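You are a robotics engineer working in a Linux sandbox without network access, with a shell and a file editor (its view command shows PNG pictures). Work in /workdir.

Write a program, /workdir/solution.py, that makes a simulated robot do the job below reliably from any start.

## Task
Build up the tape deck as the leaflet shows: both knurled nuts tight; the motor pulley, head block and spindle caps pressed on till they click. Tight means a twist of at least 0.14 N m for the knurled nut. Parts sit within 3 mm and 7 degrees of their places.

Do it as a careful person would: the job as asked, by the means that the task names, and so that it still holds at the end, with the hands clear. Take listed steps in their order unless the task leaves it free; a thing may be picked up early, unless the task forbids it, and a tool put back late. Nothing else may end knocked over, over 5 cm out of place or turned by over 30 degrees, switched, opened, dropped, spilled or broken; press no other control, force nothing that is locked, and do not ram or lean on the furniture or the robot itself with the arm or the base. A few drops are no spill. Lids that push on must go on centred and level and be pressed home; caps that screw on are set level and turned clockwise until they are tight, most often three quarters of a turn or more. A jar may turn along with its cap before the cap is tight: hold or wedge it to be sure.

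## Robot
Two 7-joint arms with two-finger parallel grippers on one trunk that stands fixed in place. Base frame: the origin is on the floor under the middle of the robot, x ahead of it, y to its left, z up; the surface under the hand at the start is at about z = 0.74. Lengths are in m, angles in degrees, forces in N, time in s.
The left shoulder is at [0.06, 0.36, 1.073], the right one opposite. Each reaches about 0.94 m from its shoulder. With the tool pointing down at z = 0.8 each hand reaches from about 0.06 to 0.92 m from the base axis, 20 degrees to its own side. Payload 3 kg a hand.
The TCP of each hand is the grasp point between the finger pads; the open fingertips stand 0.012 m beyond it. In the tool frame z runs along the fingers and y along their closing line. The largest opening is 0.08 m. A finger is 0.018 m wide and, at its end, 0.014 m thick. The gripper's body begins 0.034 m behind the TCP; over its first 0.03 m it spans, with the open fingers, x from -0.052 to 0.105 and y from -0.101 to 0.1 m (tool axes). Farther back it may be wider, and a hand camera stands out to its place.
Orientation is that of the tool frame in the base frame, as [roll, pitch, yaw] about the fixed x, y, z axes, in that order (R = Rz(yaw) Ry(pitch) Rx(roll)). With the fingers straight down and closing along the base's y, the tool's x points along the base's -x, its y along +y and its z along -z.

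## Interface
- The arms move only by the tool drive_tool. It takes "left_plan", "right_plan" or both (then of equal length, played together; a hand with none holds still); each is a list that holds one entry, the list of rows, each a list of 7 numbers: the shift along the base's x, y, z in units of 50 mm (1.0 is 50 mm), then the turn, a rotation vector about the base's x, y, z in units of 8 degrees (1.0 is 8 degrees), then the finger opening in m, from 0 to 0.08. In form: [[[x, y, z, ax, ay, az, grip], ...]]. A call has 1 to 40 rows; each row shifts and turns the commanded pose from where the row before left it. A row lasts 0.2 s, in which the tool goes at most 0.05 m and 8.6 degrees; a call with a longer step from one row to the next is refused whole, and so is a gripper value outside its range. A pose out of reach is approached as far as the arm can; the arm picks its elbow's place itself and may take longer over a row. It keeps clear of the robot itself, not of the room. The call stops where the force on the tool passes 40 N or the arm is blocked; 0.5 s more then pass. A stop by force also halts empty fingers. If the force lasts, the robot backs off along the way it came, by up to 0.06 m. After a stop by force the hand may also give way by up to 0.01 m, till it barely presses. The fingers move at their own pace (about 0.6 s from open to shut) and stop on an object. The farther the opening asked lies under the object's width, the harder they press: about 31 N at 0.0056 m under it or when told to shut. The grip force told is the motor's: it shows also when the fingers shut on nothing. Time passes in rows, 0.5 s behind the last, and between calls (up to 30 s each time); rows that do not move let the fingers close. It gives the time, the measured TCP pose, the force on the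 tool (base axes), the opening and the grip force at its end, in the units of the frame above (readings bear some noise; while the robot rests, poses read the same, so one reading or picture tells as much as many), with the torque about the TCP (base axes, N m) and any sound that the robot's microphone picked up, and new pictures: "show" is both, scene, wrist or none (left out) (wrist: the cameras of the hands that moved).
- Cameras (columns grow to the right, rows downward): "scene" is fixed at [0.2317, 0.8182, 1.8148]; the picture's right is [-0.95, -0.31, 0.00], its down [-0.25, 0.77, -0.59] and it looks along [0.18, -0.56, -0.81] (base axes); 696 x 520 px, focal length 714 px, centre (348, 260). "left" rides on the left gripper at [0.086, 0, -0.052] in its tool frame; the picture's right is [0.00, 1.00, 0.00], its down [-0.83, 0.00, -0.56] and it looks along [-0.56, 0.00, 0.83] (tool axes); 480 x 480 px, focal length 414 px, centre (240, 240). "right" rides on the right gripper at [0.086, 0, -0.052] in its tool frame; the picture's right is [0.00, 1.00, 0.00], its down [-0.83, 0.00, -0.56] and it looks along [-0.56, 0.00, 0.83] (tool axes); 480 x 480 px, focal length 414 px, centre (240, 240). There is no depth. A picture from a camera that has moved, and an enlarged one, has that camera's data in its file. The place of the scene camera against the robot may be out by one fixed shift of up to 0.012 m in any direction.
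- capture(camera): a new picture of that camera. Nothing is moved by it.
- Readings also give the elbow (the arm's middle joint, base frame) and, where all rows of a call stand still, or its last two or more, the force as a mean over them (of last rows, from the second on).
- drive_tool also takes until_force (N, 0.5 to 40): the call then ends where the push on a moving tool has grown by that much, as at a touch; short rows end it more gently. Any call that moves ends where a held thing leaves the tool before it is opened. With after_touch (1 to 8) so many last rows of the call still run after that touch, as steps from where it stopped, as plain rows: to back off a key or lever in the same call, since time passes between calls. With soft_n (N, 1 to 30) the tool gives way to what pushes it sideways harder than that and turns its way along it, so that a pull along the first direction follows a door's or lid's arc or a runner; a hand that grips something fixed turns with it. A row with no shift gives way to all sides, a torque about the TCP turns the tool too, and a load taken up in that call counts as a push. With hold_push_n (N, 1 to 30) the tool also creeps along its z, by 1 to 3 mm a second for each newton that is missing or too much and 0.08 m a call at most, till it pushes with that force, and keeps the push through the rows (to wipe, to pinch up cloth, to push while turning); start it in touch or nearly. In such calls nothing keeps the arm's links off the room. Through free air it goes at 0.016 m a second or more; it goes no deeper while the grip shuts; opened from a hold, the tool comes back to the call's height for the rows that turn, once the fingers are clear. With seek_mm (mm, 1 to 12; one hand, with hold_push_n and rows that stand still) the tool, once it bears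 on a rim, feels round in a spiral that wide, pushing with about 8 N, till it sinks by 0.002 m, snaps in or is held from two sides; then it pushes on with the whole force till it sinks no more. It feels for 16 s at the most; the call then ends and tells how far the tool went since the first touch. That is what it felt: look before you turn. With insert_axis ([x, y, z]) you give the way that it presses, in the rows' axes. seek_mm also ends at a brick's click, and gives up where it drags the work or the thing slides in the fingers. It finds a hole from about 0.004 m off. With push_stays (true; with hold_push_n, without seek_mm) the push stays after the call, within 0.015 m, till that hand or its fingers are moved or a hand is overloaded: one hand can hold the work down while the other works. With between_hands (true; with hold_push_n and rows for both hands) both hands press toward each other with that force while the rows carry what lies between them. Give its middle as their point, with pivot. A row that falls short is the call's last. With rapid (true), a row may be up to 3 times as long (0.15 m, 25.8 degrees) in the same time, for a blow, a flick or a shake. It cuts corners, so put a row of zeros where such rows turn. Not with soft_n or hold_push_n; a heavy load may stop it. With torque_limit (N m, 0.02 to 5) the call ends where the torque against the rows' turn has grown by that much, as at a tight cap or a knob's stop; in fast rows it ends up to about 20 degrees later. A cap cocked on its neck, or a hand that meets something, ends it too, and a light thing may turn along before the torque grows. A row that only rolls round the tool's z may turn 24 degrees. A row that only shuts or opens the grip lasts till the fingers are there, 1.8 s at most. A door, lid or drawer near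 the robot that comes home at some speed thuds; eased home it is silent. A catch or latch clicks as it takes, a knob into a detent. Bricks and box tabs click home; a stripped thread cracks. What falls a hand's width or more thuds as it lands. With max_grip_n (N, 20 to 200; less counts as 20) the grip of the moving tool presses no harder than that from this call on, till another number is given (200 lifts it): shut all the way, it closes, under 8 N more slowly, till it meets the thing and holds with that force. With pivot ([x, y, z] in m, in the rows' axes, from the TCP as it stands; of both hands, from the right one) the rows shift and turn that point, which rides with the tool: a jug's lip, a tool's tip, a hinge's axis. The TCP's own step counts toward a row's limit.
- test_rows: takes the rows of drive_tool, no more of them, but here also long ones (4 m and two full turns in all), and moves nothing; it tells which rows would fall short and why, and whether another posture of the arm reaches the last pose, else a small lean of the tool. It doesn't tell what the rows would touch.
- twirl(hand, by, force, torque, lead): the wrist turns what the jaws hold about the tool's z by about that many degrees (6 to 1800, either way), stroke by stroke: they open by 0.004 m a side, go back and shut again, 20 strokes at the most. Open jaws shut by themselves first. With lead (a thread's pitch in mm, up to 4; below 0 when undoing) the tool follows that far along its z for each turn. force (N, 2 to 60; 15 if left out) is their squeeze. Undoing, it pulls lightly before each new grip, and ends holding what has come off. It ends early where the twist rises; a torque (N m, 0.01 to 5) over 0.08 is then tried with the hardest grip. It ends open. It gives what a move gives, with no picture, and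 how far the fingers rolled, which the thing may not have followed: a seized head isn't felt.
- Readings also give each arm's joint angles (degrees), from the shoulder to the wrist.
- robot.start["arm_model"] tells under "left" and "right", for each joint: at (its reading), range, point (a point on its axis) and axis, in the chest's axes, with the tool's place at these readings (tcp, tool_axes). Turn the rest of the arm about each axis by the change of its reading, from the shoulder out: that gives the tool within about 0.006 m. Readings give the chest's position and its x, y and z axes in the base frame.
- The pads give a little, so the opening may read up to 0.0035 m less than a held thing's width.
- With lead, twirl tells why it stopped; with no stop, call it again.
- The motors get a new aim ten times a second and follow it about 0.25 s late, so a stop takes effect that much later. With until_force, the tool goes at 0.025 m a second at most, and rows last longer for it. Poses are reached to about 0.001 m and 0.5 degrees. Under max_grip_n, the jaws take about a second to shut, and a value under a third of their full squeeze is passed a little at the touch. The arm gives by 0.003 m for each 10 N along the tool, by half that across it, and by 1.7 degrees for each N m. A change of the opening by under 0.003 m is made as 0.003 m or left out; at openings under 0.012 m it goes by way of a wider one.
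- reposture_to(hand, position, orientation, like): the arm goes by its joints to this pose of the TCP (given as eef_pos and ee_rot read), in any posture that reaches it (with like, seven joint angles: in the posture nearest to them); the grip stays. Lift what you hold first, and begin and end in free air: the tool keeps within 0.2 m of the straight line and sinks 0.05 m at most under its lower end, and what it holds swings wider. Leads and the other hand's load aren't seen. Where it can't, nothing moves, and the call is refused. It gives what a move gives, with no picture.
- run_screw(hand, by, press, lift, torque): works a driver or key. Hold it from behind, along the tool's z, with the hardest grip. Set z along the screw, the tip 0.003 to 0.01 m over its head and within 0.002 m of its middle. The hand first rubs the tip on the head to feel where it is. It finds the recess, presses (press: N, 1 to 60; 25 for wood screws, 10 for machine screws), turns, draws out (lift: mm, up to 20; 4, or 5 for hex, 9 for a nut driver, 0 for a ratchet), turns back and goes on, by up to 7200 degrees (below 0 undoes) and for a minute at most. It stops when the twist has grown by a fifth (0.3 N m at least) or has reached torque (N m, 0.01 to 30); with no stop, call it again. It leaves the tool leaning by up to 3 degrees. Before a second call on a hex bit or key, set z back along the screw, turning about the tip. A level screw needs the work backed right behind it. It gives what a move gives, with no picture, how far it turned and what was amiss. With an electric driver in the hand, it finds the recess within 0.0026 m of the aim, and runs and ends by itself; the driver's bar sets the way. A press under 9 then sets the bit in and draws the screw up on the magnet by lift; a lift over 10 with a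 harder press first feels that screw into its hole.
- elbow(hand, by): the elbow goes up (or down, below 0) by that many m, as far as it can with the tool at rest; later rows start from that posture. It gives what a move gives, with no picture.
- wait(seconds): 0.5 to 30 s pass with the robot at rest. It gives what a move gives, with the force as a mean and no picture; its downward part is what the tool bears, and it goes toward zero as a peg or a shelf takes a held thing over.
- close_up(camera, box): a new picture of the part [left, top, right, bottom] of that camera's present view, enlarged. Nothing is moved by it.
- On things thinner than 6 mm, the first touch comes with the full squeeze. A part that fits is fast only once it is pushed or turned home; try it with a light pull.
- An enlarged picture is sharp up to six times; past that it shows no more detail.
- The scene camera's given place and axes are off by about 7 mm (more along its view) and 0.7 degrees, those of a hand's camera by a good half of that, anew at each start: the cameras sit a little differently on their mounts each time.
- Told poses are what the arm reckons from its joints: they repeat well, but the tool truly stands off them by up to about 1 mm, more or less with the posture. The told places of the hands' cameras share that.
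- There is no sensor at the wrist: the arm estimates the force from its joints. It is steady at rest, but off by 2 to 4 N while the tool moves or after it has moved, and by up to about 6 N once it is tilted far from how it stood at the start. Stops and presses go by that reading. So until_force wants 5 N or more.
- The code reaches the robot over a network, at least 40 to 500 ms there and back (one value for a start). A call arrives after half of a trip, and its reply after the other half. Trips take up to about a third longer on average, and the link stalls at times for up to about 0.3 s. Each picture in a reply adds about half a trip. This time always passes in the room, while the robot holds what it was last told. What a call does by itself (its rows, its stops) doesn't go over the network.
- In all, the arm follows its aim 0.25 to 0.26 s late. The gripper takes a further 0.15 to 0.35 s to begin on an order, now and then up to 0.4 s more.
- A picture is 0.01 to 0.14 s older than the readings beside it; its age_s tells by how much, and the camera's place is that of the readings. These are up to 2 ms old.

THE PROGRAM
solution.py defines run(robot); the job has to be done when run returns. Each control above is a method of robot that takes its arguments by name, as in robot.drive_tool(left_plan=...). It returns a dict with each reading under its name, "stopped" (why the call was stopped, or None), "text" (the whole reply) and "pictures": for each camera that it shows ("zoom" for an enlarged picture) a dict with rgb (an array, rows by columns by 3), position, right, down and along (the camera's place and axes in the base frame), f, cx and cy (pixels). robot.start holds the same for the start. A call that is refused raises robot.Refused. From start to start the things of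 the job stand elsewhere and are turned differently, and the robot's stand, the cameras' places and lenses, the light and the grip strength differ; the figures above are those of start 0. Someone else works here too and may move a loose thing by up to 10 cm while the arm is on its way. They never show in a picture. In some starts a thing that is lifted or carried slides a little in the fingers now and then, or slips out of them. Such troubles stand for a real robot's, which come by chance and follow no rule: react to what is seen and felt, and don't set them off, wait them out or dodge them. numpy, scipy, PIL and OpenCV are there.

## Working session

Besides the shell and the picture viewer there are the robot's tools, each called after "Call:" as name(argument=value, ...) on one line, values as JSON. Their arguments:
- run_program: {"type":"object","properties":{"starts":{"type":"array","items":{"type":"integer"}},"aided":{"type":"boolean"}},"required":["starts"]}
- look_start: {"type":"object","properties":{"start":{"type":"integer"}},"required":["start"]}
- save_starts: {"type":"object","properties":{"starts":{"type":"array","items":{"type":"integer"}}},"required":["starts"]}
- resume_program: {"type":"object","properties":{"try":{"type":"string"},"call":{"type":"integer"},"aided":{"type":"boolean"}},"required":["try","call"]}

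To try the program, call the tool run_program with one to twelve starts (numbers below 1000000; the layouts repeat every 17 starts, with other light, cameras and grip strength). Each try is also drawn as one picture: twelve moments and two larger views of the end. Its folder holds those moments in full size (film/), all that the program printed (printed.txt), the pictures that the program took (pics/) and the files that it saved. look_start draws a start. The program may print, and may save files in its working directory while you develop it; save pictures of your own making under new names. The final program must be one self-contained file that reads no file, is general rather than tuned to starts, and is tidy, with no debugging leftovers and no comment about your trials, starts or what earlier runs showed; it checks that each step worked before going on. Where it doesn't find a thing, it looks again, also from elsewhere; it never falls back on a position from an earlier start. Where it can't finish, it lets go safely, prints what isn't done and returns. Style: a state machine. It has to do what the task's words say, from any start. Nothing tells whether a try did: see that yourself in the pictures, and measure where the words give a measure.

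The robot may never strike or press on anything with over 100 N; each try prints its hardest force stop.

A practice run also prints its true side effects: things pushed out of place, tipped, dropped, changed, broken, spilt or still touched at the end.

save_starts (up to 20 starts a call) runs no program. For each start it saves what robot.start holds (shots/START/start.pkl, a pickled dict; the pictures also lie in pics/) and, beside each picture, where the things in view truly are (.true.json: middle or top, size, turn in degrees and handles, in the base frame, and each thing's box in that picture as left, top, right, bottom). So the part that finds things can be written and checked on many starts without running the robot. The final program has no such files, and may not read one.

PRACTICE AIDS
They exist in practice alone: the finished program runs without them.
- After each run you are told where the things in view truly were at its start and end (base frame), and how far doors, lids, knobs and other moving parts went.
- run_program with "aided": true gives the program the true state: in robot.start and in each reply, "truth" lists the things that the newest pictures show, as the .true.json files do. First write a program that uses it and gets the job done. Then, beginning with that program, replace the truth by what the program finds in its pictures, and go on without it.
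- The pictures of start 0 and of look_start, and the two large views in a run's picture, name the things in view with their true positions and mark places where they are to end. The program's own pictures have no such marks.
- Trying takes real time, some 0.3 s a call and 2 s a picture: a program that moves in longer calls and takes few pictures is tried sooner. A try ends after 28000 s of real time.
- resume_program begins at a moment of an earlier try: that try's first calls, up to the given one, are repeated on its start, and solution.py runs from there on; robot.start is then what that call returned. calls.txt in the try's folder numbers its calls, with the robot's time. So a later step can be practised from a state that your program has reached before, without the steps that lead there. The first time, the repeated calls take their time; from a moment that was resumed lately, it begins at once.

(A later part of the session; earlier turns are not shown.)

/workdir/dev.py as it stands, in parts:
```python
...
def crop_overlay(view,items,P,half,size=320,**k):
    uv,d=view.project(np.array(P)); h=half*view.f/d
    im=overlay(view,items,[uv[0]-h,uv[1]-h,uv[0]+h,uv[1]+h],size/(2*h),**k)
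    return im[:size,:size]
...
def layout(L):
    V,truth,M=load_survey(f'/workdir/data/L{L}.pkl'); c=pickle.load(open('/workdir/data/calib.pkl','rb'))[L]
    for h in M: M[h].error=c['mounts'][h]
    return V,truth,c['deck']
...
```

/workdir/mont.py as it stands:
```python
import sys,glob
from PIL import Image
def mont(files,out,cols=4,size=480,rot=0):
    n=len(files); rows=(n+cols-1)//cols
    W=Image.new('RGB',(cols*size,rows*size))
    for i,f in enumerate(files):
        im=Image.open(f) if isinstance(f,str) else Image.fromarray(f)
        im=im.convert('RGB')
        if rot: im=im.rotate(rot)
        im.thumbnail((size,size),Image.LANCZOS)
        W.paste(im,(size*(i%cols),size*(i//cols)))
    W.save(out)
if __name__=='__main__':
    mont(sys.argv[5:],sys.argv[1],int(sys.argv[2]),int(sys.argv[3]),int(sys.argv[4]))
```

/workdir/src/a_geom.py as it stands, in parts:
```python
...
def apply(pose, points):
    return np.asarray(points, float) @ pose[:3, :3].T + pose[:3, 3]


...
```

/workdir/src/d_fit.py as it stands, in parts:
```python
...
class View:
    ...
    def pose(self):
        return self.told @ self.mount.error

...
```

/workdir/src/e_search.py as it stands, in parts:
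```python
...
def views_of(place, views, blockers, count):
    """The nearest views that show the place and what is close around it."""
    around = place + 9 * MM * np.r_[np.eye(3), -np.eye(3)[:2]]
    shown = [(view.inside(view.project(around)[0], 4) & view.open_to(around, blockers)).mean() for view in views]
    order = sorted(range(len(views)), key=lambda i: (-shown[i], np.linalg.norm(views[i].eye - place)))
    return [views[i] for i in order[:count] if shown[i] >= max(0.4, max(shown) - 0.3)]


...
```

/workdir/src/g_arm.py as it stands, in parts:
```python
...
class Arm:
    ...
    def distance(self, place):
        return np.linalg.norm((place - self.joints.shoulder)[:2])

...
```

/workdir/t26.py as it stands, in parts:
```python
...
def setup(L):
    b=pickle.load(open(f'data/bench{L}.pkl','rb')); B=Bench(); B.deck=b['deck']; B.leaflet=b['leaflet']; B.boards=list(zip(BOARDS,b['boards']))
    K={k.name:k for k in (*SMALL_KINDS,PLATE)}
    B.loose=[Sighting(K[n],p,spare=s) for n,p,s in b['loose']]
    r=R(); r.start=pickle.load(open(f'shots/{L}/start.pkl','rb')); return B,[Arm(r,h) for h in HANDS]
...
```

```bash
cd /workdir && cat src/h_bench.py src/i_plan.py && cat t26.py dev.py
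```

```text
# ---------------------------------------------------------------- what is on the bench

BENCH_AREA = np.array([[0.2, -0.58], [0.95, 0.65]])
LIKELY = 0.06       # the least worth of a sighting that is more than chance


def best_fit(shape, poses, views, reaches, freedom, least, **options):
    """The best supported of the fits that start at these poses, if it is supported enough."""
    fits = [refine(shape, pose, views, np.array(reaches) * MM, freedom, **options) for pose in poses]
    return max((fit for fit in fits if fit.support >= least), key=lambda fit: fit.evidence, default=None)


def level_freedom(across, upward, yaw):
    return np.array([across * MM, across * MM, upward * MM, 1e-4, 1e-4, yaw * DEG])


class Bench:
    """The deck as far as it is built up, the fixtures and the loose things."""

    def __init__(self):
        self.deck, self.assembly = None, DECK
        self.leaflet, self.boards, self.plate_home = None, [], None
        self.loose = []

    @property
    def table(self):
        return TABLE if self.deck is None else self.deck[2, 3]

    def seat_pose(self, seat):
        return self.deck @ frame(None, seat.place)

    def blockers(self, without=None):
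        """The large things that hide others."""
        return [(self.assembly, self.deck), *([(LEAFLET, self.leaflet)] if self.leaflet is not None else []),
                *((part.kind.shape, part.pose) for part in self.loose
                  if part.kind is PLATE and part is not without)]

    def things(self, without=None):
        clutter = [(CLUTTER, pose @ frame(np.diag([1, np.sign(pose[1, 3] - self.deck[1, 3]), 1])))
                   for _, pose in self.boards if without is None or self.remoteness(without.middle) < 0.1]
        return [*self.blockers(without), *self.boards, *clutter, *(
            (part.kind.shape, part.pose) for part in self.loose
            if part.kind is not PLATE and part is not without and not part.spare)]

    def space(self, without=None, near=None):
        """The room over the whole bench or, more finely, near a place."""
        grid = (Grid(BENCH_AREA[0] - 0.15, BENCH_AREA[1] + 0.15, 3 * MM) if near is None
                else Grid(near[:2] - 0.2, near[:2] + 0.2, MM))
        return Space(self.things(without), self.table, grid)

    def remoteness(self, place):
        """How far a place is from the nearest board."""
        return min(np.linalg.norm(np.maximum(np.abs(apply(invert(pose), place)[:2]) - (0.155, 0.085), 0))
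                   for _, pose in self.boards)

    def grounds(self, spot, radius):
        """The heights of the surfaces that a part may lie on near a spot, the nearest first."""
        tops = [(self.deck, (127, 85), DECK_TOP), *((pose, (155, 85), BOARD_TOP) for _, pose in self.boards)]
        if len(self.assembly.boxes) > len(DECK.boxes):
            tops.insert(0, (self.deck @ frame(None, (0, -47 * MM, 0)), (98, 22), DECK_TOP + 27))
        heights = [next((top for pose, half, top in tops if (np.abs(
            apply(invert(pose), np.r_[spot[:2], 0] + radius * way)[:2]) < np.array(half) * MM).all()), 0)
            for way in (0 * X, X, Y, -X, -Y)]
        return [self.table + height * MM for height in dict.fromkeys(heights)]

    def find_deck(self, views):
        poses = [shifted(pose, -DECK_TOP * MM * Z) for pose in find_rectangles(
            views, BENCH_AREA, self.table + DECK_TOP * MM, (125.6, 84.2), 4)]
        fit = best_fit(self.assembly, poses, views, (10, 7, 4, 2, 1), level_freedom(10, 2, 2), 0.35, slack=4 * MM)
        if fit is None:
            raise Setback("the deck is not in sight")
        self.deck = frame(fit.pose[:3, :3], (*fit.pose[:2, 3], self.table))

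    def calibrate(self, views):
        """Fits the deck to all views at once, and with it how the cameras sit."""
        mounts = list({view.mount: None for view in views})
        fit = best_fit(self.assembly, [self.deck], views, (10, 7, 5, 3, 2, 1.5, 1, 1, 0.7),
                       level_freedom(10, 0.4, 2), 0.45, slack=0.7 * MM, mounts=mounts)
        if fit is None:
            raise Setback("the pictures of the deck do not agree")
        note("calibrated", fit.support, fit.pose[:3, 3], [twist_between(frame(), m.error) * 1e3 for m in mounts])  #D
        self.deck = fit.pose

    def find_leaflet(self, views):
        """Its foot is a long edge behind the deck that ends on both sides."""
        strokes = [(-0.21 * Y, 0.21 * Y, 1), (0.22 * Y, 0.28 * Y, -1.5), (-0.28 * Y, -0.22 * Y, -1.5)]
        x, y = self.deck[:2, 3]
        feet = find_figures(views, np.array([[x + 0.05, y - 0.25], [1.05, y + 0.25]]), self.table, strokes,
                            np.arange(-30, 30) * DEG, 4)
        fit = best_fit(LEAFLET, [foot @ LEAFLET_LEAN for foot in feet], views, (12, 6, 3, 2, 1.5),
                       (0.01, 0.02, 0.0005, 0.02, 0.02, 0.03), 0.5, blockers=self.blockers()[:1])
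        if fit is not None:
            self.leaflet = fit.pose

    def find_plate(self, views):
        """On its bars, or else flat on a board, the table or the deck."""
        for height in (BOARD_TOP + 12, BOARD_TOP - 5, DECK_TOP + 8):
            poses = [shifted(pose, -PLATE_TOP * MM * Z) for pose in find_rectangles(
                views, BENCH_AREA, self.table + (height + PLATE_TOP) * MM, (98, 22), 4)]
            plates = [examine(PLATE, pose, views_of(pose[:3, 3], views, (), 4), self.blockers(),
                              (0.01, 0.01, 0.006, 0.1, 0.1, 0.1), (7, 5, 3, 2, 1))
                      for pose in poses if views_of(pose[:3, 3], views, (), 4)]
            plate = max(plates, key=lambda plate: plate.worth, default=None)
            if plate and plate.support > 0.5 and plate.colour > 0.5:
                self.loose.append(plate)
                return

    def find_boards(self, views):
        """The board that the plate came on has the bars."""
        poses = [shifted(pose, -BOARD_TOP * MM * Z) for pose in find_rectangles(
            views, BENCH_AREA, self.table + BOARD_TOP * MM, (155, 85), 10) if pose[0, 0] > 0.7]
        found = []
        while len(found) < 2:
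            fit = best_fit(PLAIN_BOARD, poses, views, (5, 3, 2, 1, 1), level_freedom(10, 0.5, 2), 0.42,
                           blockers=self.blockers())
            if fit is None:
                raise Setback("the boards are not in sight")
            found.append(fit.pose)
            poses = [pose for pose in poses if np.linalg.norm(pose[:2, 3] - fit.pose[:2, 3]) > 0.17]
        found.sort(key=lambda pose: -np.linalg.norm(pose[:3, 3] - self.plate_home))
        self.boards = list(zip(BOARDS, found))

    def identify(self, kinds, views, spot, radius):
        """Sightings of the thing at a spot, the best first."""
        blockers = self.blockers()
        first = recognise(kinds, views, spot, radius, self.grounds(spot, 0)[0], blockers, (6, 2))
        if not first or first[0].worth < LIKELY / 2:
            return first
        again = [sighting for ground in self.grounds(first[0].middle, 12 * MM) for sighting in recognise(
            [first[0].kind], views, first[0].middle, 8 * MM, ground, blockers, (5, 5))]
        return sorted(first + again, key=lambda sighting: -sighting.worth)

    def find_parts(self, views, wanted):
        """Looks for these kinds, one entry a part, wherever edges meet."""
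        kinds = [kind for kind in SMALL_KINDS if kind in wanted]
        middles = np.array([pose[:2, 3] for _, pose in self.boards])
        grid = Grid(middles.min(0) - (0.26, 0.32), middles.max(0) + (0.32, 0.22), 1.5 * MM)
        spots = busy_spots(views, grid, self.table + 15 * MM, self.blockers(), 45)
        found = []
        for spot in spots:
            if not any(part.covers(spot) and part.worth > 2 * LIKELY for part in found):
                found += self.identify(kinds, views, spot, 20 * MM)[:1]
        for part in sorted(found, key=lambda part: -part.worth / (1 + self.remoteness(part.middle) / 0.12)):
            if part.worth > LIKELY and not any(part.overlaps(other) for other in self.loose):
                part.spare = sum(other.kind is part.kind for other in self.loose) >= wanted.count(part.kind)
                self.loose.append(part)

    def take_stock(self, views, wanted):
        self.loose = []
        self.find_leaflet(views)
        if PLATE in wanted:
            self.find_plate(views)
        if self.plate_home is None:
            if not self.loose:
                raise Setback("the head plate is not in sight")
            self.plate_home = self.loose[0].middle
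        self.find_boards(views)
        self.find_parts(views, wanted)
# ---------------------------------------------------------------- planning how to hold things

LEANS = np.arange(-35, 56, 5) * DEG
RELEASE_LEANS = np.arange(-35, 56, 2.5) * DEG
RELEASE_UPS = np.c_[np.sin(RELEASE_LEANS), 0 * RELEASE_LEANS, -np.cos(RELEASE_LEANS)]   # in the tool frame
HAND_BOTTOM = np.minimum((finger_points(0) @ RELEASE_UPS.T).min(0) - TIP_ROOM - 0.3 * MM,
                         (BODY_POINTS @ RELEASE_UPS.T).min(0) - BODY_ROOM - 1 * MM)
PAD_SPOTS = np.array(list(product((0, -3, 3), (0,), (2, 5, 8)))) * MM
LEAST_LEEWAY = 0.7 * MM
ASKEW = 12 * DEG    # a part that sits more askew in the fingers is set down and taken anew


@dataclass(eq=False)
class Hold:
    """A pose of the hand about a part of that width, with the opening to come or to leave by."""
    tool: np.ndarray
    width: float
    opening: float
    value: float
    arm: Arm = None


def safety(leeway):
    return 0.45 * np.minimum(leeway, 4 * MM) / MM + 0.05 * np.minimum(leeway, 8 * MM) / MM


def progress(kind, tilt):
    """How near a part is to standing upright, once it is let go at this tilt."""
    return np.interp(tilt, (0, 0.7 * kind.topple, kind.topple, 90 * DEG, 115 * DEG, 140 * DEG, np.pi),
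                     (6, 4.4, 2, 2.8, 2, 0.4, 0.6))


def release_values(kind, rotation, places):
    """For a part held so, at each release lean: its progress, unless the hand would touch down first."""
    bottom = (kind.points @ rotation.T @ RELEASE_UPS.T).min(0) + places @ RELEASE_UPS.T
    return np.where(bottom < HAND_BOTTOM, progress(kind, kind.tilt(RELEASE_UPS @ rotation[:, 2])), -np.inf)


def facing(kind, pose, up):
    """Of the two poses that a reversible part has, the one whose top is up."""
    if kind.reversible and pose[:3, 2] @ up < 0:
        return pose @ frame(turn(np.pi * X), kind.height * Z)
    return pose


def closing_lines(part, grip):
    """The nearly level directions in which the fingers can shut on a grip."""
    rotation = part.pose[:3, :3]
    if grip.across is not None:
        lines = [rotation @ grip.across]
    elif abs(rotation[2, 2]) > np.cos(8 * DEG):
        lines = [rotation @ turn(angle * Z) @ X for angle in np.arange(0, 180, 15) * DEG]
    else:
        lines = [unit(np.cross(rotation[:, 2], Z))]
    return [sign * line for line in lines for sign in (1, -1) if abs(line[2]) < np.sin(14 * DEG)]


def places_in_hand(kind, grip, rotation):
    """Where the part's origin may lie in the tool frame when it is turned so, and how well it is held."""
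    line, points = grip.line @ rotation.T, kind.points @ rotation.T
    places = (PAD_SPOTS - line[1::max(3, len(line) // 9), None]).reshape(-1, 3)
    places = places[np.unique(np.rint(places / (1.5 * MM)), axis=0, return_index=True)[1]]
    x, _, z = np.moveaxis(line + places[:, None], -1, 0)
    on_pad = (np.abs(x) < 7.5 * MM) & (z > -5 * MM) & (z < 9.5 * MM)
    length = on_pad.sum(1)
    off_middle = np.abs((x * on_pad).sum(1)) / np.maximum(length, 1)
    off_balance = np.abs((rotation @ kind.middle + places)[:, 0])
    x, y, z = np.moveaxis(points + places[:, None], -1, 0)
    snags = ((np.abs(y) > grip.width / 2 + 0.6 * MM) & (np.abs(x) < 10.5 * MM) & (z < 13.2 * MM)
             | (np.abs(x) < 25 * MM) & (z < -29 * MM)).any(1)
    good = (length >= 5) & ~snags
    return places[good], (0.16 * np.minimum(length, 10) - (0.08 * off_middle + 0.015 * off_balance) / MM)[good]


def find_grasps(part, space, in_line):
    """Holds that the hand has room for: either in line with the part's axis, or at any lean."""
    kind, grasps = part.kind, []
    pose = facing(kind, part.pose, Z)
    bottom = apply(pose, kind.points)[:, 2].min()
    for grip in kind.grips:
        for line in closing_lines(part, grip):
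            yaw = np.arctan2(-line[0], line[1])
            roll = turn_between(turn(yaw * Z) @ Y, line)
            axis = (roll @ turn(yaw * Z)).T @ pose[:3, 2]
            for lean in [np.arctan2(axis[0], axis[2])] if in_line else LEANS:
                if abs(lean) > LEANS[-1] or in_line and abs(axis[1]) > 0.1:
                    continue
                rotation = roll @ tool_rotation(yaw, lean)
                in_hand = rotation.T @ pose[:3, :3]
                places, values = places_in_hand(kind, grip, in_hand)
                values = values + release_values(kind, in_hand, places).max(1) - 0.3 * abs(lean)
                points = pose[:3, 3] - places @ rotation.T
                tips = points[:, 2] + (finger_points(grip.width) @ rotation[2]).min() - bottom
                usable = np.isfinite(values) & (tips > 0)
                if not usable.any():
                    continue
                tools = np.array([frame(rotation, point) for point in points[usable]])
                openings, leeway = space.best_openings(tools, grip.width, np.array([7, 5, 3.5, 2]) * MM)
                values = (values + 0.15 * np.minimum(tips, 4 * MM) / MM)[usable] + safety(leeway)
                grasps += [Hold(tools[i], grip.width, openings[i], values[i])
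                           for i in np.argsort(-values)[:3] if leeway[i] > LEAST_LEEWAY]
    return grasps


def best_reachable(holds, arms, space, count=1):
    """The best of the holds, each with an arm that reaches it, its strain counted in."""
    chosen = []
    for hold in sorted(holds, key=lambda hold: -hold.value):
        if len(chosen) >= count and hold.value <= chosen[count - 1].value:
            break
        options = (replace(hold, arm=arm, value=hold.value - 1.5 * arm.joints.strain(hold.tool, space))
                   for arm in arms)
        chosen = sorted([*chosen, *(option for option in options if np.isfinite(option.value))],
                        key=lambda hold: -hold.value)
    return chosen[:count]


class Planner:
    """Plans the holds for one part on its way to one seat."""

    def __init__(self, bench, arms, part, seat, failed):
        self.bench, self.arms, self.part, self.seat, self.failed = bench, arms, part, seat, failed
        self.space = bench.space(without=part)
        self.seat_space = bench.space(without=part, near=bench.seat_pose(seat)[:3, 3])

    def shun_failed(self, holds):
        for hold, tool in product(holds, self.failed):
            if np.abs(hold.tool[:3, :3] - tool[:3, :3]).max() < 0.3 and np.linalg.norm(
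                    hold.tool[:3, 3] - tool[:3, 3]) < 25 * MM:
                hold.value -= 1.5
        return holds

    def in_hand(self, tool):
        return facing(self.part.kind, invert(tool) @ self.part.pose, -Z)

    def pick(self):
        """A hold with which the part can go straight to its seat, else one to set it down better."""
        near = self.bench.space(without=self.part, near=self.part.middle)
        grasps = self.shun_failed(find_grasps(self.part, near, in_line=True))
        direct = []
        for arm in self.arms:
            for grasp in best_reachable(grasps, [arm], self.space, 10):
                fit = self.fit(arm, self.in_hand(grasp.tool), grasp.width)
                if fit:
                    direct.append(replace(grasp, value=grasp.value + fit.value))
        if direct:
            return max(direct, key=lambda grasp: grasp.value)
        grasps += self.shun_failed(find_grasps(self.part, near, in_line=False))
        options = []
        for arm in self.arms:
            for grasp in best_reachable(grasps, [arm], self.space, 4):
                rest = self.rest(arm, self.in_hand(grasp.tool), grasp.width)
                if rest:
                    options.append(replace(grasp, value=grasp.value + 0.5 * rest.value))
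        if not options:
            raise Setback(f"no hand can take the {self.part.kind.name} where it lies")
        return max(options, key=lambda grasp: grasp.value)

    def fit(self, arm, held, width):
        """The hold that puts a part, held so, on the seat; or None."""
        if angle_between(held[:3, 2], -Z) > ASKEW:
            return None
        spins = np.arange(0, 360, 10 if self.seat.kind.round else 360) * DEG
        tools = [self.bench.seat_pose(self.seat) @ frame(turn(spin * Z)) @ invert(held) for spin in spins]
        openings, leeway = self.seat_space.best_openings(tools, width, np.array([5, 3.5, 2]) * MM)
        holds = [Hold(tool, width, opening, safety(room) - 0.1 * abs(wrap(
            split_rotation(tool[:3, :3])[1] - arm.heading(tool[:3, 3]))))
            for tool, opening, room in zip(tools, openings, leeway) if room > LEAST_LEEWAY]
        return next(iter(best_reachable(self.shun_failed(holds), [arm], self.space)), None)

    @cached_property
    def spots(self):
        """Free level places between and on the boards, and how well each suits the next pick."""
        bench, radius = self.bench, self.part.kind.radius
        corners = np.vstack([apply(pose, np.array(list(product((-135, 135), (-65, 65), (0,)))) * MM)
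                             for _, pose in bench.boards])[:, :2]
        points = Grid(corners.min(0), corners.max(0), 15 * MM).points(0).reshape(-1, 3)
        points = points[Delaunay(corners).find_simplex(points[:, :2]) >= 0]
        points[:, 2] = self.space.height(points)
        around = [self.space.height(points + (radius + 14 * MM) * turn(angle * Z) @ X)
                  for angle in np.arange(8) * np.pi / 4]
        room = self.space.gap(points + 2 * MM * Z) - radius
        seat = bench.seat_pose(self.seat)[:3, 3]
        awkward = np.min([np.maximum(np.abs(np.linalg.norm((points - arm.joints.shoulder)[:, :2], axis=1)
                                            - 0.54) - 0.14, 0) + max(arm.distance(seat) - 0.74, 0) * 2
                          for arm in self.arms], 0)
        values = (np.minimum(room, 35 * MM) / (25 * MM) - awkward / (30 * MM)
                  - np.linalg.norm(points - self.part.middle, axis=1))
        good = ((np.abs(around - points[:, 2]) < MM).all(0) & (room > 14 * MM)
                & (points[:, 2] < bench.table + (BOARD_TOP + 1) * MM))
        best = np.flatnonzero(good)[np.argsort(-values[good])[:70]]
        return points[best], values[best]

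    def rest(self, arm, held, width):
        """The hold that sets a part, held so, down on a free place as upright as can be; or None."""
        kind, (spots, spot_values), holds = self.part.kind, self.spots, []
        gains = release_values(kind, held[:3, :3], held[None, :3, 3])[0]
        opening = min(width + 12 * MM, OPEN)
        for i, yaw in product(np.argsort(-gains)[:3], np.arange(0, 360, 30) * DEG):
            if not np.isfinite(gains[i]) or not len(spots):
                break
            rotation = tool_rotation(yaw, RELEASE_LEANS[i])
            offset = rotation @ apply(held, kind.middle)
            offset[2] = (apply(held, kind.points) @ rotation[2]).min()
            tools = np.array([frame(rotation, spot - offset) for spot in spots])
            leeway = np.minimum(self.space.body_room(tools), self.space.finger_room(tools, opening))
            holds += [Hold(tool, width, opening, gains[i] + value + min(room, 15 * MM) / (15 * MM))
                      for tool, value, room in zip(tools, spot_values, leeway) if room > 5 * MM]
        return next(iter(best_reachable(self.shun_failed(holds), [arm], self.space)), None)

    def lookouts(self, arm, place, count):
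        """Tool poses from which the camera sees a place from different sides."""
        heading, blockers = arm.heading(place), self.bench.blockers(without=self.part)
        above = arm.joints.shoulder + np.clip(arm.distance(place), 0.37, 0.73) * turn(heading * Z) @ X
        above[2] = max(place[2] + 0.13, TRAVEL_HEIGHTS[0] + 0.01)
        around = place + 12 * MM * np.array([Z, X, Y, -X, -Y])
        tools = []
        for yaw in heading + np.arange(-150, 151, 30) * DEG:
            for tool in (frame(tool_rotation(yaw), above + rise * Z) for rise in (0, 0.04, 0.08)):
                view = arm.lens.taken_from(tool)
                if (view.inside(view.project(around)[0], 30).all() and view.open_to(around, blockers).all()
                        and self.space.body_room([shifted(tool, -15 * MM * Z)])[0] > 12 * MM
                        and arm.joints.strain(tool, self.space) < 1.2):
                    tools.append(tool)
                    break
        chosen = []
        while tools and len(chosen) < count:
            apart = [min((angle_between(tool[:3, 0], other[:3, 0]) for other in chosen), default=0) for tool in tools]
            effort = [angle_between(tool[:3, 0], (chosen or [arm.aim])[-1][:3, 0]) for tool in tools]
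            chosen.append(tools.pop(int(np.argmax(np.minimum(apart, 90 * DEG) - 0.3 * np.array(effort)))))
        return chosen
from dev import *
class R: pass
def setup(L):
    b=pickle.load(open(f'data/bench{L}.pkl','rb')); B=Bench(); B.deck=b['deck']; B.leaflet=b['leaflet']; B.boards=list(zip(BOARDS,b['boards']))
    K={k.name:k for k in (*SMALL_KINDS,PLATE)}
    B.loose=[Sighting(K[n],p,spare=s) for n,p,s in b['loose']]
    r=R(); r.start=pickle.load(open(f'shots/{L}/start.pkl','rb')); return B,[Arm(r,h) for h in HANDS]
def snap(p):
    if tilt_of(facing(p.kind,p.pose,Z))<7*DEG: p.pose=facing(p.kind,p.pose,Z); p.pose=frame(turn_between(p.pose[:3,2],Z)@p.pose[:3,:3],p.pose[:3,3])
def lean(t): return int(round(np.arcsin(t[2,0])/DEG))
if __name__=='__main__':
  for L in map(int,sys.argv[1:]):
    B,arms=setup(L); out=[]; t0=time.time()
    for seat in SEATS:
        part=[p for p in B.loose if p.kind is seat.kind and not p.spare][0]; txt=seat.kind.name[:3]
        for k in range(5):
            snap(part); P=Planner(B,arms,part,seat,[])
            try: g=P.pick()
            except Setback as e: txt+='!!!NOPICK'; break
            held=P.in_hand(g.tool); f=P.fit(g.arm,held,g.width)
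            lee=B.space(without=part,near=part.middle).best_openings([g.tool],g.width,[(g.opening-g.width)/2])[1][0]
            if f:
                l2=P.seat_space.best_openings([f.tool],f.width,[(f.opening-f.width)/2])[1][0]
                txt+=' %s%s/%.0f/%.0f'%(g.arm.hand[0].upper(),'' if abs(lean(g.tool))<3 else lean(g.tool),lee*1e3,l2*1e3)+('w%d'%(g.width*1e3) if g.width!=part.kind.grips[0].width else ''); break
            r=P.rest(g.arm,held,g.width); new=r.tool@held; t=part.kind.tilt(new[2,2])
            txt+=' [%d %s%d/%.0f>%d t%d]'%(part.tilt/DEG,g.arm.hand[0].upper(),lean(g.tool),lee*1e3,lean(r.tool),t/DEG)
            ax=new[:3,2]; goal=Z if t<part.kind.topple else (unit(ax*(1,1,0)) if t<125*DEG else -Z)
            Rn=turn_between(ax,goal)@new[:3,:3]; low=apply(new,part.kind.points)[:,2].min(); mid=apply(new,part.kind.middle)
            part.pose=frame(Rn,mid-Rn@part.kind.middle); part.pose[2,3]+=low-apply(part.pose,part.kind.points)[:,2].min()
        B.loose.remove(part); B.assembly=B.assembly.joined(seat.kind.shape,seat.place); out.append(txt)
    print(L,', '.join(out),'t%d'%(time.time()-t0),flush=True)
"""dev helpers: loads src/*.py into one namespace"""
import glob,os,pickle,sys,json,time
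def note(*a): pass
SRC=sorted(glob.glob('/workdir/src/*.py'))
for _f in SRC: exec(compile(open(_f).read(),_f,'exec'),globals())
from PIL import Image
from mont import mont
np.set_printoptions(precision=2,suppress=True,linewidth=200)
def overlay(view,items,box=None,scale=1,fingers=True,gamma=1.0,blockers=()):
    im=view.rgb
    if gamma!=1: im=(255*(im/255.)**gamma).astype(np.uint8)
    x0=y0=0
    if box is not None:
        x0,y0,x1,y1=[int(v) for v in box]; x0=max(x0,0); y0=max(y0,0); im=im[y0:y1,x0:x1]
    im=cv2.resize(im,None,fx=scale,fy=scale,interpolation=cv2.INTER_CUBIC)
    for k,(shape,pose) in enumerate(items):
        t=trace(shape,pose,view,blockers,fingers)
        for p,n in zip((t.pixels-(x0,y0)+0.5)*scale-0.5,t.normals):
            d=np.array([n[1],-n[0]])*1.5
            cv2.line(im,tuple(((p-d)*16).astype(int)),tuple(((p+d)*16).astype(int)),[(0,255,0),(255,0,255),(0,255,255)][k%3],1,cv2.LINE_AA,4)
    return im
def crop_overlay(view,items,P,half,size=320,**k):
    uv,d=view.project(np.array(P)); h=half*view.f/d
    im=overlay(view,items,[uv[0]-h,uv[1]-h,uv[0]+h,uv[1]+h],size/(2*h),**k)
    return im[:size,:size]
from scipy.spatial import cKDTree
def fitparams(build,p0,obs,reaches,sig=1.0,fingers=True,fixed=(),free=[.01]*3+[.05]*3,blockers=None,verbose=True):
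    """obs: list of [views(list), pose]; each has its own free pose. returns params"""
    names=[k for k in p0 if k not in fixed]; p=dict(p0); n=len(names)
    for reach in reaches:
        S=build(p); Sd=[build({**p,k:p[k]+0.003}) for k in names]
        H=np.eye(n)/sig**2; g=-np.array([p[k]-p0[k] for k in names])/sig**2; sup=[]
        for o in obs:
            f=refine(S,o[1],o[0],[reach,reach],free,fingers=fingers); o[1]=f.pose; sup.append(f.support)
            A=[];B=[];W=[];R=[]
            for vi,v in enumerate(o[0]):
                T=shifted(o[1],f.shifts[vi])
                t=trace(S,T,v,(),fingers)
                if len(t.points)<4: continue
                off,st=edges_near(v,t,reach)
                blur=np.maximum(np.hypot(0.45*t.scale,0.06*MM),0.3*reach)[:,None]
                m=st*np.exp(-0.5*(off/blur)**2); m/=m.sum(1,keepdims=True)+0.15
                r=(m*off).sum(1)/np.maximum(m.sum(1),1e-9)
                J=np.zeros((len(r),n)); eye=apply(invert(T),v.eye)
                for j,s in enumerate(Sd):
                    q=apply(T,s.outline(eye)[0]); d,i=cKDTree(q).query(t.points)
                    J[:,j]=((q[i]-t.points)*t.across).sum(1)/0.003*(d<0.02*MM)
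                Bp=np.zeros((len(r),6+3*len(o[0]))); Bp[:,:3]=t.across; Bp[:,3:6]=np.cross(t.points-T[:3,3],t.across); Bp[:,6+3*vi:9+3*vi]=t.across
                A.append(J);B.append(Bp);W.append(m.sum(1)*t.lengths/(4*MM)/blur[:,0]**2);R.append(r)
            A,B,W,R=[np.concatenate(x) for x in (A,B,W,R)]
            Hb=B.T@(W[:,None]*B)+np.diag(np.r_[free,[0.5*MM if len(o[0])>1 else 1e-6]*3*len(o[0])]**-2.); K=np.linalg.solve(Hb,B.T@(W[:,None]*A))
            H+=A.T@(W[:,None]*A)-(A.T@(W[:,None]*B))@K; g+=A.T@(W*R)-K.T@(B.T@(W*R))
        d=np.linalg.solve(H,g)
        for k,x in zip(names,d): p[k]+=x
    sd=np.sqrt(np.diag(np.linalg.inv(H)))
    if verbose: print('support',np.round(np.mean(sup),3),' '.join(f'{k}={p[k]:.2f}' + (f'({s:.1f})' if s>0.3 else '') for k,s in zip(names,sd)))
    return p
def load_survey(path):
    d=pickle.load(open(path,'rb')); M={h:Mount() for h in HANDS}; out=[]
    for e in d['views']:
        T=e['told']; v=View(dict(rgb=e['rgb'],f=e['f'],cx=e['middle'][0]+.5,cy=e['middle'][1]+.5,right=T[:3,0],down=T[:3,1],along=T[:3,2],position=T[:3,3]),M[e['hand']],e['opening'])
        v.tag,v.hand,v.e=e['tag'],e['hand'],e; out.append(v)
    return out,d['truth'],M
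def layout(L):
    V,truth,M=load_survey(f'/workdir/data/L{L}.pkl'); c=pickle.load(open('/workdir/data/calib.pkl','rb'))[L]
    for h in M: M[h].error=c['mounts'][h]
    return V,truth,c['deck']
def seeing(V,P,border=40):
    P=np.array([P]); return [v for v in V if v.inside(v.project(P)[0],border)[0] and v.open_to(P)[0]]
KIND={'brass flywheel':FLYWHEEL,'idler wheel':IDLER,'reel table':REEL,'guide roller':GUIDE,'spindle cap':CAP,'pinch roller':PINCH,'motor pulley':PULLEY,'knurled nut':NUT,'head block':HEAD,'head plate':PLATE}
```

View /workdir/start0/pics/000_scene.png

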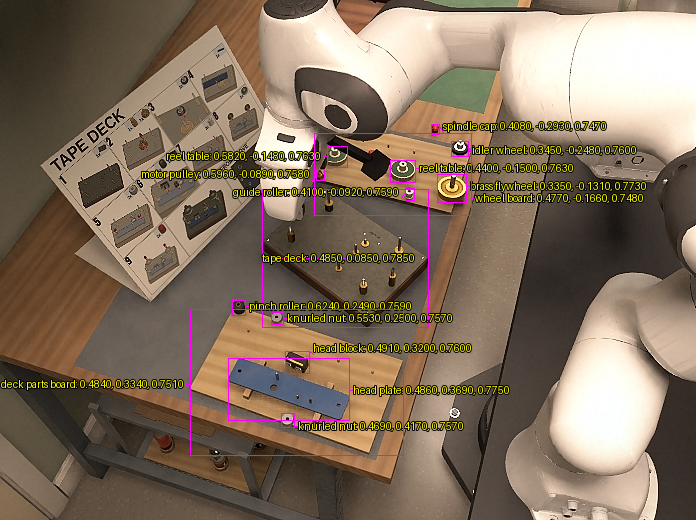

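```bash
cd /workdir && cat ex2.py t24.py && ls data runs && export OMP_NUM_THREADS=1 && (python t26.py 0 1 2 3 4 5 6 7 8 > v/p1.txt & python t26.py 9 10 11 12 13 14 15 16 > v/p2.txt; wait; cat v/p1.txt v/p2.txt)
```

```text
from dev import *
class Ex:
    def __init__(s,robot,L):
        robot.start.setdefault('arm_model',pickle.load(open('/workdir/shots/5/start.pkl','rb'))['arm_model'])
        s.r=robot; s.A={h:Arm(robot,h) for h in HANDS}
        s.truth=pickle.load(open(f'/workdir/data/L{L}.pkl','rb'))['truth']
        s.lab=pickle.load(open('/workdir/data/labels.pkl','rb'))[L]
        t=[t for t in s.truth if t['name']=='tape deck'][0]
        s.deck=frame(turn(Z*t['yaw']*DEG),(*t['centre'][:2],0.74)); s.n=0
    def parts(s,name): return [o for o in s.lab if o['name']==name]
    def pin(s,name,h=None):
        p=PINS[name]; return apply(s.deck,np.array([p[0],p[1],DECK_TOP+(p[3] if h is None else h)])*MM)
    def go(s,a,goal,pace=0.045,**k):
        for e in (0,1,-1):
            L=leg(a.aim,goal,pace,e)
            if a.joints.follow(L,a.angles): break
        else: print('NO PATH',a.hand,goal[:3,3]); L=leg(a.aim,goal,pace)
        r=a.drive(L,**k)
        if r: print('   stopped:',r[:80])
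        return r
    def rep(s,a,tag,ref=None):
        m=a.measured[:3,3]; r=a.reply
        print('%-22s t=%.1f'%(tag,r['time']),'pos',(m-(0 if ref is None else ref))*1e3,'aim',(a.aim[:3,3]-(0 if ref is None else ref))*1e3,'F',np.array(a.read('ft_force')),'T',np.array(a.read('ft_torque')),'w %.1f g %.0f'%(a.opening*1e3,a.read('grasp_force')),{k:(v[:60] if isinstance(v,str) else v) for k,v in r.items() if not any(w in k for w in ('left','right','chest','text','pictures','time','truth','arm_model','stops so','stopped in')) and v is not None})
    def grip(s,a,w,n=1,**k):
        a.grip=w; a.drive([a.aim]*n,**k)
    def az(s,a,p): o=np.array(p)-a.joints.shoulder; return np.arctan2(o[1],o[0])
    def park(s,a): s.go(a,frame(DOWN,a.aim[:3,3]*[1,1,0]+[0,0,max(a.aim[2,3],1.0)])); s.go(a,frame(DOWN,(0.40,a.side*0.58,1.12)))
    def pick(s,a,p,yaw,w):
        R=tool_rotation(yaw); a.grip=w
        s.go(a,frame(R,(p[0],p[1],0.92))); s.go(a,frame(R,p),0.03); s.grip(a,0); s.rep(a,'gripped',p); s.go(a,frame(R,(p[0],p[1],0.92)),0.03)
    def snap(s,a,P,half=0.03):
        v=a.capture(); uv,d=v.project(np.array(P)); h=max(40,half*v.f/d); uv=np.clip(uv,h,480-h); a.close_up([*(uv-h),*(uv+h)])
from dev import *
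labels=pickle.load(open('data/labels.pkl','rb'))
def att_err(k,A,B):
    if not k.round: return np.linalg.norm(turn_vector(A[:3,:3].T@B[:3,:3]))/DEG
    a=angle_between(A[:3,2],B[:3,2])/DEG
    return min(a,180-a) if k.reversible else a
for L in map(int,sys.argv[1:]):
    V,truth,M=load_survey(f'data/L{L}.pkl'); B=Bench(); t0=time.time()
    B.find_deck([v for v in V if v.tag=='survey']); B.deck[2,3]=0.7407; B.calibrate(V); t1=time.time()
    B.take_stock(V,[s.kind for s in SEATS]); txt=[]; used=[]
    for o in labels[L]:
        k=KIND[o['name']]; c=np.array(o['truth']['centre']) if k is not PLATE else o['pose'][:3,3]; s=min(B.loose,key=lambda s:np.linalg.norm(s.middle-c)); d=np.linalg.norm(s.middle-c)
        used.append(s); e=att_err(k,s.pose,o['pose'])
        txt.append('%s:%d'%(k.name[:3],s.worth*1e3)+'S'*int(s.spare)+('' if s.kind is k and d<0.005 and e<15 else '(!%s d%d a%d)'%(s.kind.name[:3],d*1e3,e)))
    print(L,' '.join(txt),'|',' '.join('%s:%d'%(s.kind.name[:3],s.worth*1e3)+'S'*int(s.spare) for s in B.loose if s not in used),'t %.0f %.0f'%(t1-t0,time.time()-t1),flush=True)
    pickle.dump(dict(deck=B.deck,leaflet=B.leaflet,boards=[p for _,p in B.boards],loose=[(s.kind.name,s.pose,s.spare) for s in B.loose]),open(f'data/bench{L}.pkl','wb'))
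data:
L0.pkl
L1.pkl
L10.pkl
L11.pkl
L12.pkl
L13.pkl
L14.pkl
L15.pkl
L16.pkl
L2.pkl
L3.pkl
L4.pkl
L5.pkl
L6.pkl
L7.pkl
L8.pkl
L9.pkl
bench0.pkl
bench1.pkl
bench10.pkl
bench11.pkl
bench12.pkl
bench13.pkl
bench14.pkl
bench15.pkl
bench16.pkl
bench2.pkl
bench3.pkl
bench4.pkl
bench5.pkl
bench6.pkl
bench7.pkl
bench8.pkl
bench9.pkl
boards.pkl
calib.pkl
colours.pkl
fix.pkl
labels.pkl

runs:
002_start16
003_start16
004_start16
005_start13
006_start13
007_start6
008_start5
009_start13
010_start17
010_start18
010_start19
011_start20
011_start21
011_start22
011_start23
011_start24
011_start25
011_start26
012_start27
012_start28
012_start29
012_start30
012_start31
012_start32
012_start33
013_start39
014_start39
015_start39
016_start39
017_start13
0 mot [86 R-10/4>52 t23] R/7/5w15, fly L/7/5, idl L/7/5, hea!!!NOPICK, knu L9/7/5, knu L/7/5, pin L/7/5, hea L/7/5w21, gui R/7/5, gui R/7/5, ree R/7/5, ree L/7/5, spi R/7/5, spi [90 L-5/7>55 t30] L/7/5 t13
1 mot [86 R-15/4>48 t23] R/7/5w15, fly L/7/5, idl L/7/5, hea!!!NOPICK, knu R/7/5, knu [92 R-20/4>50 t22] L/7/5, pin L/7/5, hea [25 L0/1>-25 t0] L/7/5, gui L/7/5, gui [89 L-20/7>52 t18] R/7/5, ree R/7/5, ree R/7/5, spi R/7/5, spi R/7/5 t22
2 mot [86 R-15/7>48 t23] L/7/5w15, fly R/7/5, idl L/7/5, hea!!!NOPICK, knu!!!NOPICK, knu!!!NOPICK, pin L/7/5, hea L/7/4, gui R/7/5, gui R/7/5, ree L/7/5, ree R/7/5, spi R/7/5, spi R/7/5 t11
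3 mot [87 R-20/4>52 t14] R/7/5w15, fly R/7/5, idl R/7/5, hea!!!NOPICK, knu R/7/5, knu L/7/5, pin L/7/5, hea [91 L0/3>-2 t88] [90 L-25/7>52 t12] L/7/5w21, gui R/7/5, gui [89 R-15/4>55 t19] R/7/5, ree L/7/5, ree R/7/5, spi R/7/5, spi!!!NOPICK t16
4 mot [86 L0/7>-5 t90] [90 R-30/6>40 t20] L/7/5w15, fly L20/7/5, idl L/7/5, hea!!!NOPICK, knu [179 L0/6>52 t127]!!!NOPICK, knu L/7/5, pin L/7/5, hea R/7/5w21, gui R/7/5, gui [89 R-10/3>55 t24] L/7/5, ree L/7/5, ree L/7/5, spi R/7/5, spi [141 R35/7>-12 t93] [90 R-10/7>52 t27] L/7/5 t21
5 mot [86 R-25/7>52 t8] R/7/5w15, fly R/7/5, idl L/7/5, hea!!!NOPICK, knu R/7/5, knu L/7/5, pin L/7/5, hea L/7/5w21, gui R/7/5, gui R/7/5, ree R/7/5, ree R/7/5, spi R/7/5, spi R/7/5 t11
6 mot [86 R0/4>-5 t90] [90 L-10/7>55 t25] L/7/5w15, fly L/7/5, idl L/7/5, hea!!!NOPICK, knu L/7/5, knu R/7/5, pin L/7/5, hea L/7/4, gui R/7/5, gui R/7/5, ree R/7/5, ree L/7/5, spi R/7/5, spi R/7/5 t12
7 mot [86 L0/4>-2 t89] [90 R-10/7>55 t24] L/7/5w15, fly L-19/7/5, idl L/7/5, hea!!!NOPICK, knu L/7/5, knu L/7/5, pin L/7/5, hea R/7/5, gui R/7/5, gui R/7/5, ree R/7/5, ree R/7/5, spi R/7/5, spi R/7/5 t12
8 mot [132 R-30/7>12 t90] [90 R-10/7>55 t25] R/7/5w15, fly L/7/5, idl [34 R50/7>55 t29] R/7/5, hea!!!NOPICK, knu L/7/5, knu L9/7/5, pin L/7/5, hea L/7/5w21, gui L/7/5, gui R/7/5, ree R/7/5, ree R/7/5, spi R/7/5, spi R/7/5 t14
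9 mot [86 R-10/7>52 t23] L/7/5w15, fly R/7/5, idl R/7/5, hea!!!NOPICK, knu L/7/5, knu L/7/5, pin [89 L-10/7>52 t27] L/7/5, hea [88 L-5/7>-2 t90] [90 L-20/7>55 t14] L/7/4, gui [0 R0/7>0 t0] L/7/5, gui L/7/5, ree L/7/5, ree L/7/5, spi L/7/5, spi [90 R-5/7>55 t30] R/7/5 t21
10 mot [89 R-20/3>42 t26] R/7/5w15, fly L/7/5, idl [30 L25/1>42 t13]!!!NOPICK, hea!!!NOPICK, knu R/7/5, knu R/7/5, pin R/7/5, hea L/7/4, gui L/7/5, gui L/7/5, ree L/7/5, ree R22/7/5, spi [88 R0/7>0 t88] [90 L-10/7>52 t27] R/7/5, spi [87 L-10/7>52 t24] L/7/5 t18
11 mot [86 R0/7>2 t89] [90 R0/7>0 t90] [90 R0/7>0 t90] [90 R0/7>0 t90] [90 R0/7>0 t90], fly L20/7/5, idl L/7/5, hea!!!NOPICK, knu R/7/5, knu R/7/5, pin L/7/5, hea [92 L45/4>-25 t22] L/7/4, gui R/7/5, gui R/7/5, ree R/7/5, ree R/7/5, spi L/7/5, spi R/7/5 t22
12 mot [86 R-25/6>52 t8] L/7/5w15, fly R20/7/5, idl!!!NOPICK, hea!!!NOPICK, knu L/7/5, knu [87 L0/7>-2 t90] [90 L-20/7>52 t17] L/7/5, pin L/7/5, hea L26/5/5w21, gui R/7/5, gui L/7/5, ree R/7/5, ree L/7/5, spi [91 L-5/7>55 t31] R/7/5, spi [87 R5/7>2 t89] [90 L-10/7>52 t27] L/7/5 t20
13 mot [86 L-20/5>52 t13] L/7/5w15, fly L/7/5, idl L/7/5, hea!!!NOPICK, knu L/7/5, knu L/7/5, pin L/7/5, hea L/7/5w21, gui L/7/5, gui [89 L-20/7>55 t14] L/7/5, ree L/7/5, ree L/7/5, spi [0 R0/7>0 t0] L/7/5, spi R/7/5 t17
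14 mot [86 R0/5>2 t88] [90 R0/7>0 t90] [90 R0/7>0 t90] [90 R0/7>0 t90] [90 R0/7>0 t90], fly L/7/5, idl [30 R55/7>55 t30] L/7/5, hea!!!NOPICK, knu R/7/5, knu R/7/5, pin L/7/5, hea L/7/5, gui R/7/5, gui R/7/5, ree R/7/5, ree L/7/5, spi L/7/5, spi L/7/5 t23
15 mot [86 R0/7>-5 t90] [90 R-10/7>55 t25] R/7/5w15, fly R/7/5, idl R/7/5, hea!!!NOPICK, knu R/7/5, knu R/7/5, pin!!!NOPICK, hea L/7/5w21, gui R/7/5, gui L/7/5, ree L/7/5, ree R/7/5, spi R/7/5, spi R/7/5 t10
16 mot [86 R-15/4>52 t18] L/7/5w15, fly L/7/5, idl [31 R50/7>55 t26]!!!NOPICK, hea!!!NOPICK, knu L/7/5, knu R/7/5, pin R/7/5, hea [26 R29/5>52 t0] L/7/5w21, gui R/7/5, gui [89 L-20/7>55 t14] L/7/5, ree L/7/5, ree R22/7/5, spi R/7/5, spi [91 R-10/7>52 t28] R/7/5 t19
```

```bash
cd /workdir && cat > t27.py <<'E'
from t26 import *
ims=[]
for L,name,idx in [(8,'idl',0),(10,'idl',0),(12,'idl',0),(14,'idl',0),(16,'idl',0),(2,'knu',0),(2,'knu',1),(4,'knu',0),(3,'spi',1),(15,'pin',0),(11,'mot',0),(1,'head b',0)]:
    B,arms=setup(L); V,truth,deck=layout(L)
    p=[p for p in B.loose if p.kind.name.startswith(name) and not p.spare][idx]
    v=views_of(p.middle,V,(),1)[0]
    im=crop_overlay(v,[(p.kind.shape,p.pose)],p.middle,0.06,320); im=cv2.resize(im,(320,320))
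    cv2.putText(im,f'{L} {name} t{p.tilt/DEG:.0f}',(3,15),0,0.5,(255,255,0)); ims.append(im)
    print(L,name,p.middle,p.pose[:3,2],[round(a.distance(p.middle),3) for a in arms],'low',apply(p.pose,p.kind.points)[:,2].min()*1e3)
Image.fromarray(np.vstack([np.hstack(ims[i:i+4]) for i in (0,4,8)])).save('v/hard.png')
E
sed -i 's/^np.set_printoptions(precision=2/np.set_printoptions(precision=3/' dev.py; OMP_NUM_THREADS=1 python t27.py
```

```text
8 idl [ 0.428 -0.194  0.76 ] [-0.559 -0.001  0.829] [np.float64(0.665), np.float64(0.404)] low 742.1598090155286
10 idl [ 0.278 -0.295  0.758] [-0.512  0.002  0.859] [np.float64(0.69), np.float64(0.227)] low 741.5778485066272
12 idl [ 0.785 -0.201  0.757] [-0.009 -0.448  0.894] [np.float64(0.917), np.float64(0.743)] low 740.6657449910226
14 idl [ 0.419 -0.261  0.758] [ 0.02  -0.504  0.863] [np.float64(0.717), np.float64(0.372)] low 741.1835047163507
16 idl [ 0.323 -0.361  0.76 ] [ 0.007 -0.524  0.852] [np.float64(0.767), np.float64(0.263)] low 742.5842178381039
2 knu [0.455 0.309 0.749] [-0.021  0.005 -1.   ] [np.float64(0.398), np.float64(0.777)] low 741.3097349558653
2 knu [0.827 0.425 0.748] [ 0.044  0.081 -0.996] [np.float64(0.77), np.float64(1.098)] low 740.2015225888532
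4 knu [0.665 0.221 0.75 ] [-0.016  0.    -1.   ] [np.float64(0.62), np.float64(0.839)] low 743.1274291283522
3 spi [ 0.72  -0.427  0.746] [ 0.883  0.469 -0.02 ] [np.float64(1.027), np.float64(0.663)] low 738.7026104092976
15 pin [0.709 0.176 0.752] [-0.034 -0.999 -0.008] [np.float64(0.674), np.float64(0.841)] low 741.8156142905358
11 mot [ 0.694 -0.284  0.759] [0.165 0.985 0.055] [np.float64(0.904), np.float64(0.639)] low 750.0678668797989
1 head b [0.645 0.286 0.757] [ 0.019 -0.438  0.899] [np.float64(0.59), np.float64(0.872)] low 741.538747083647
```

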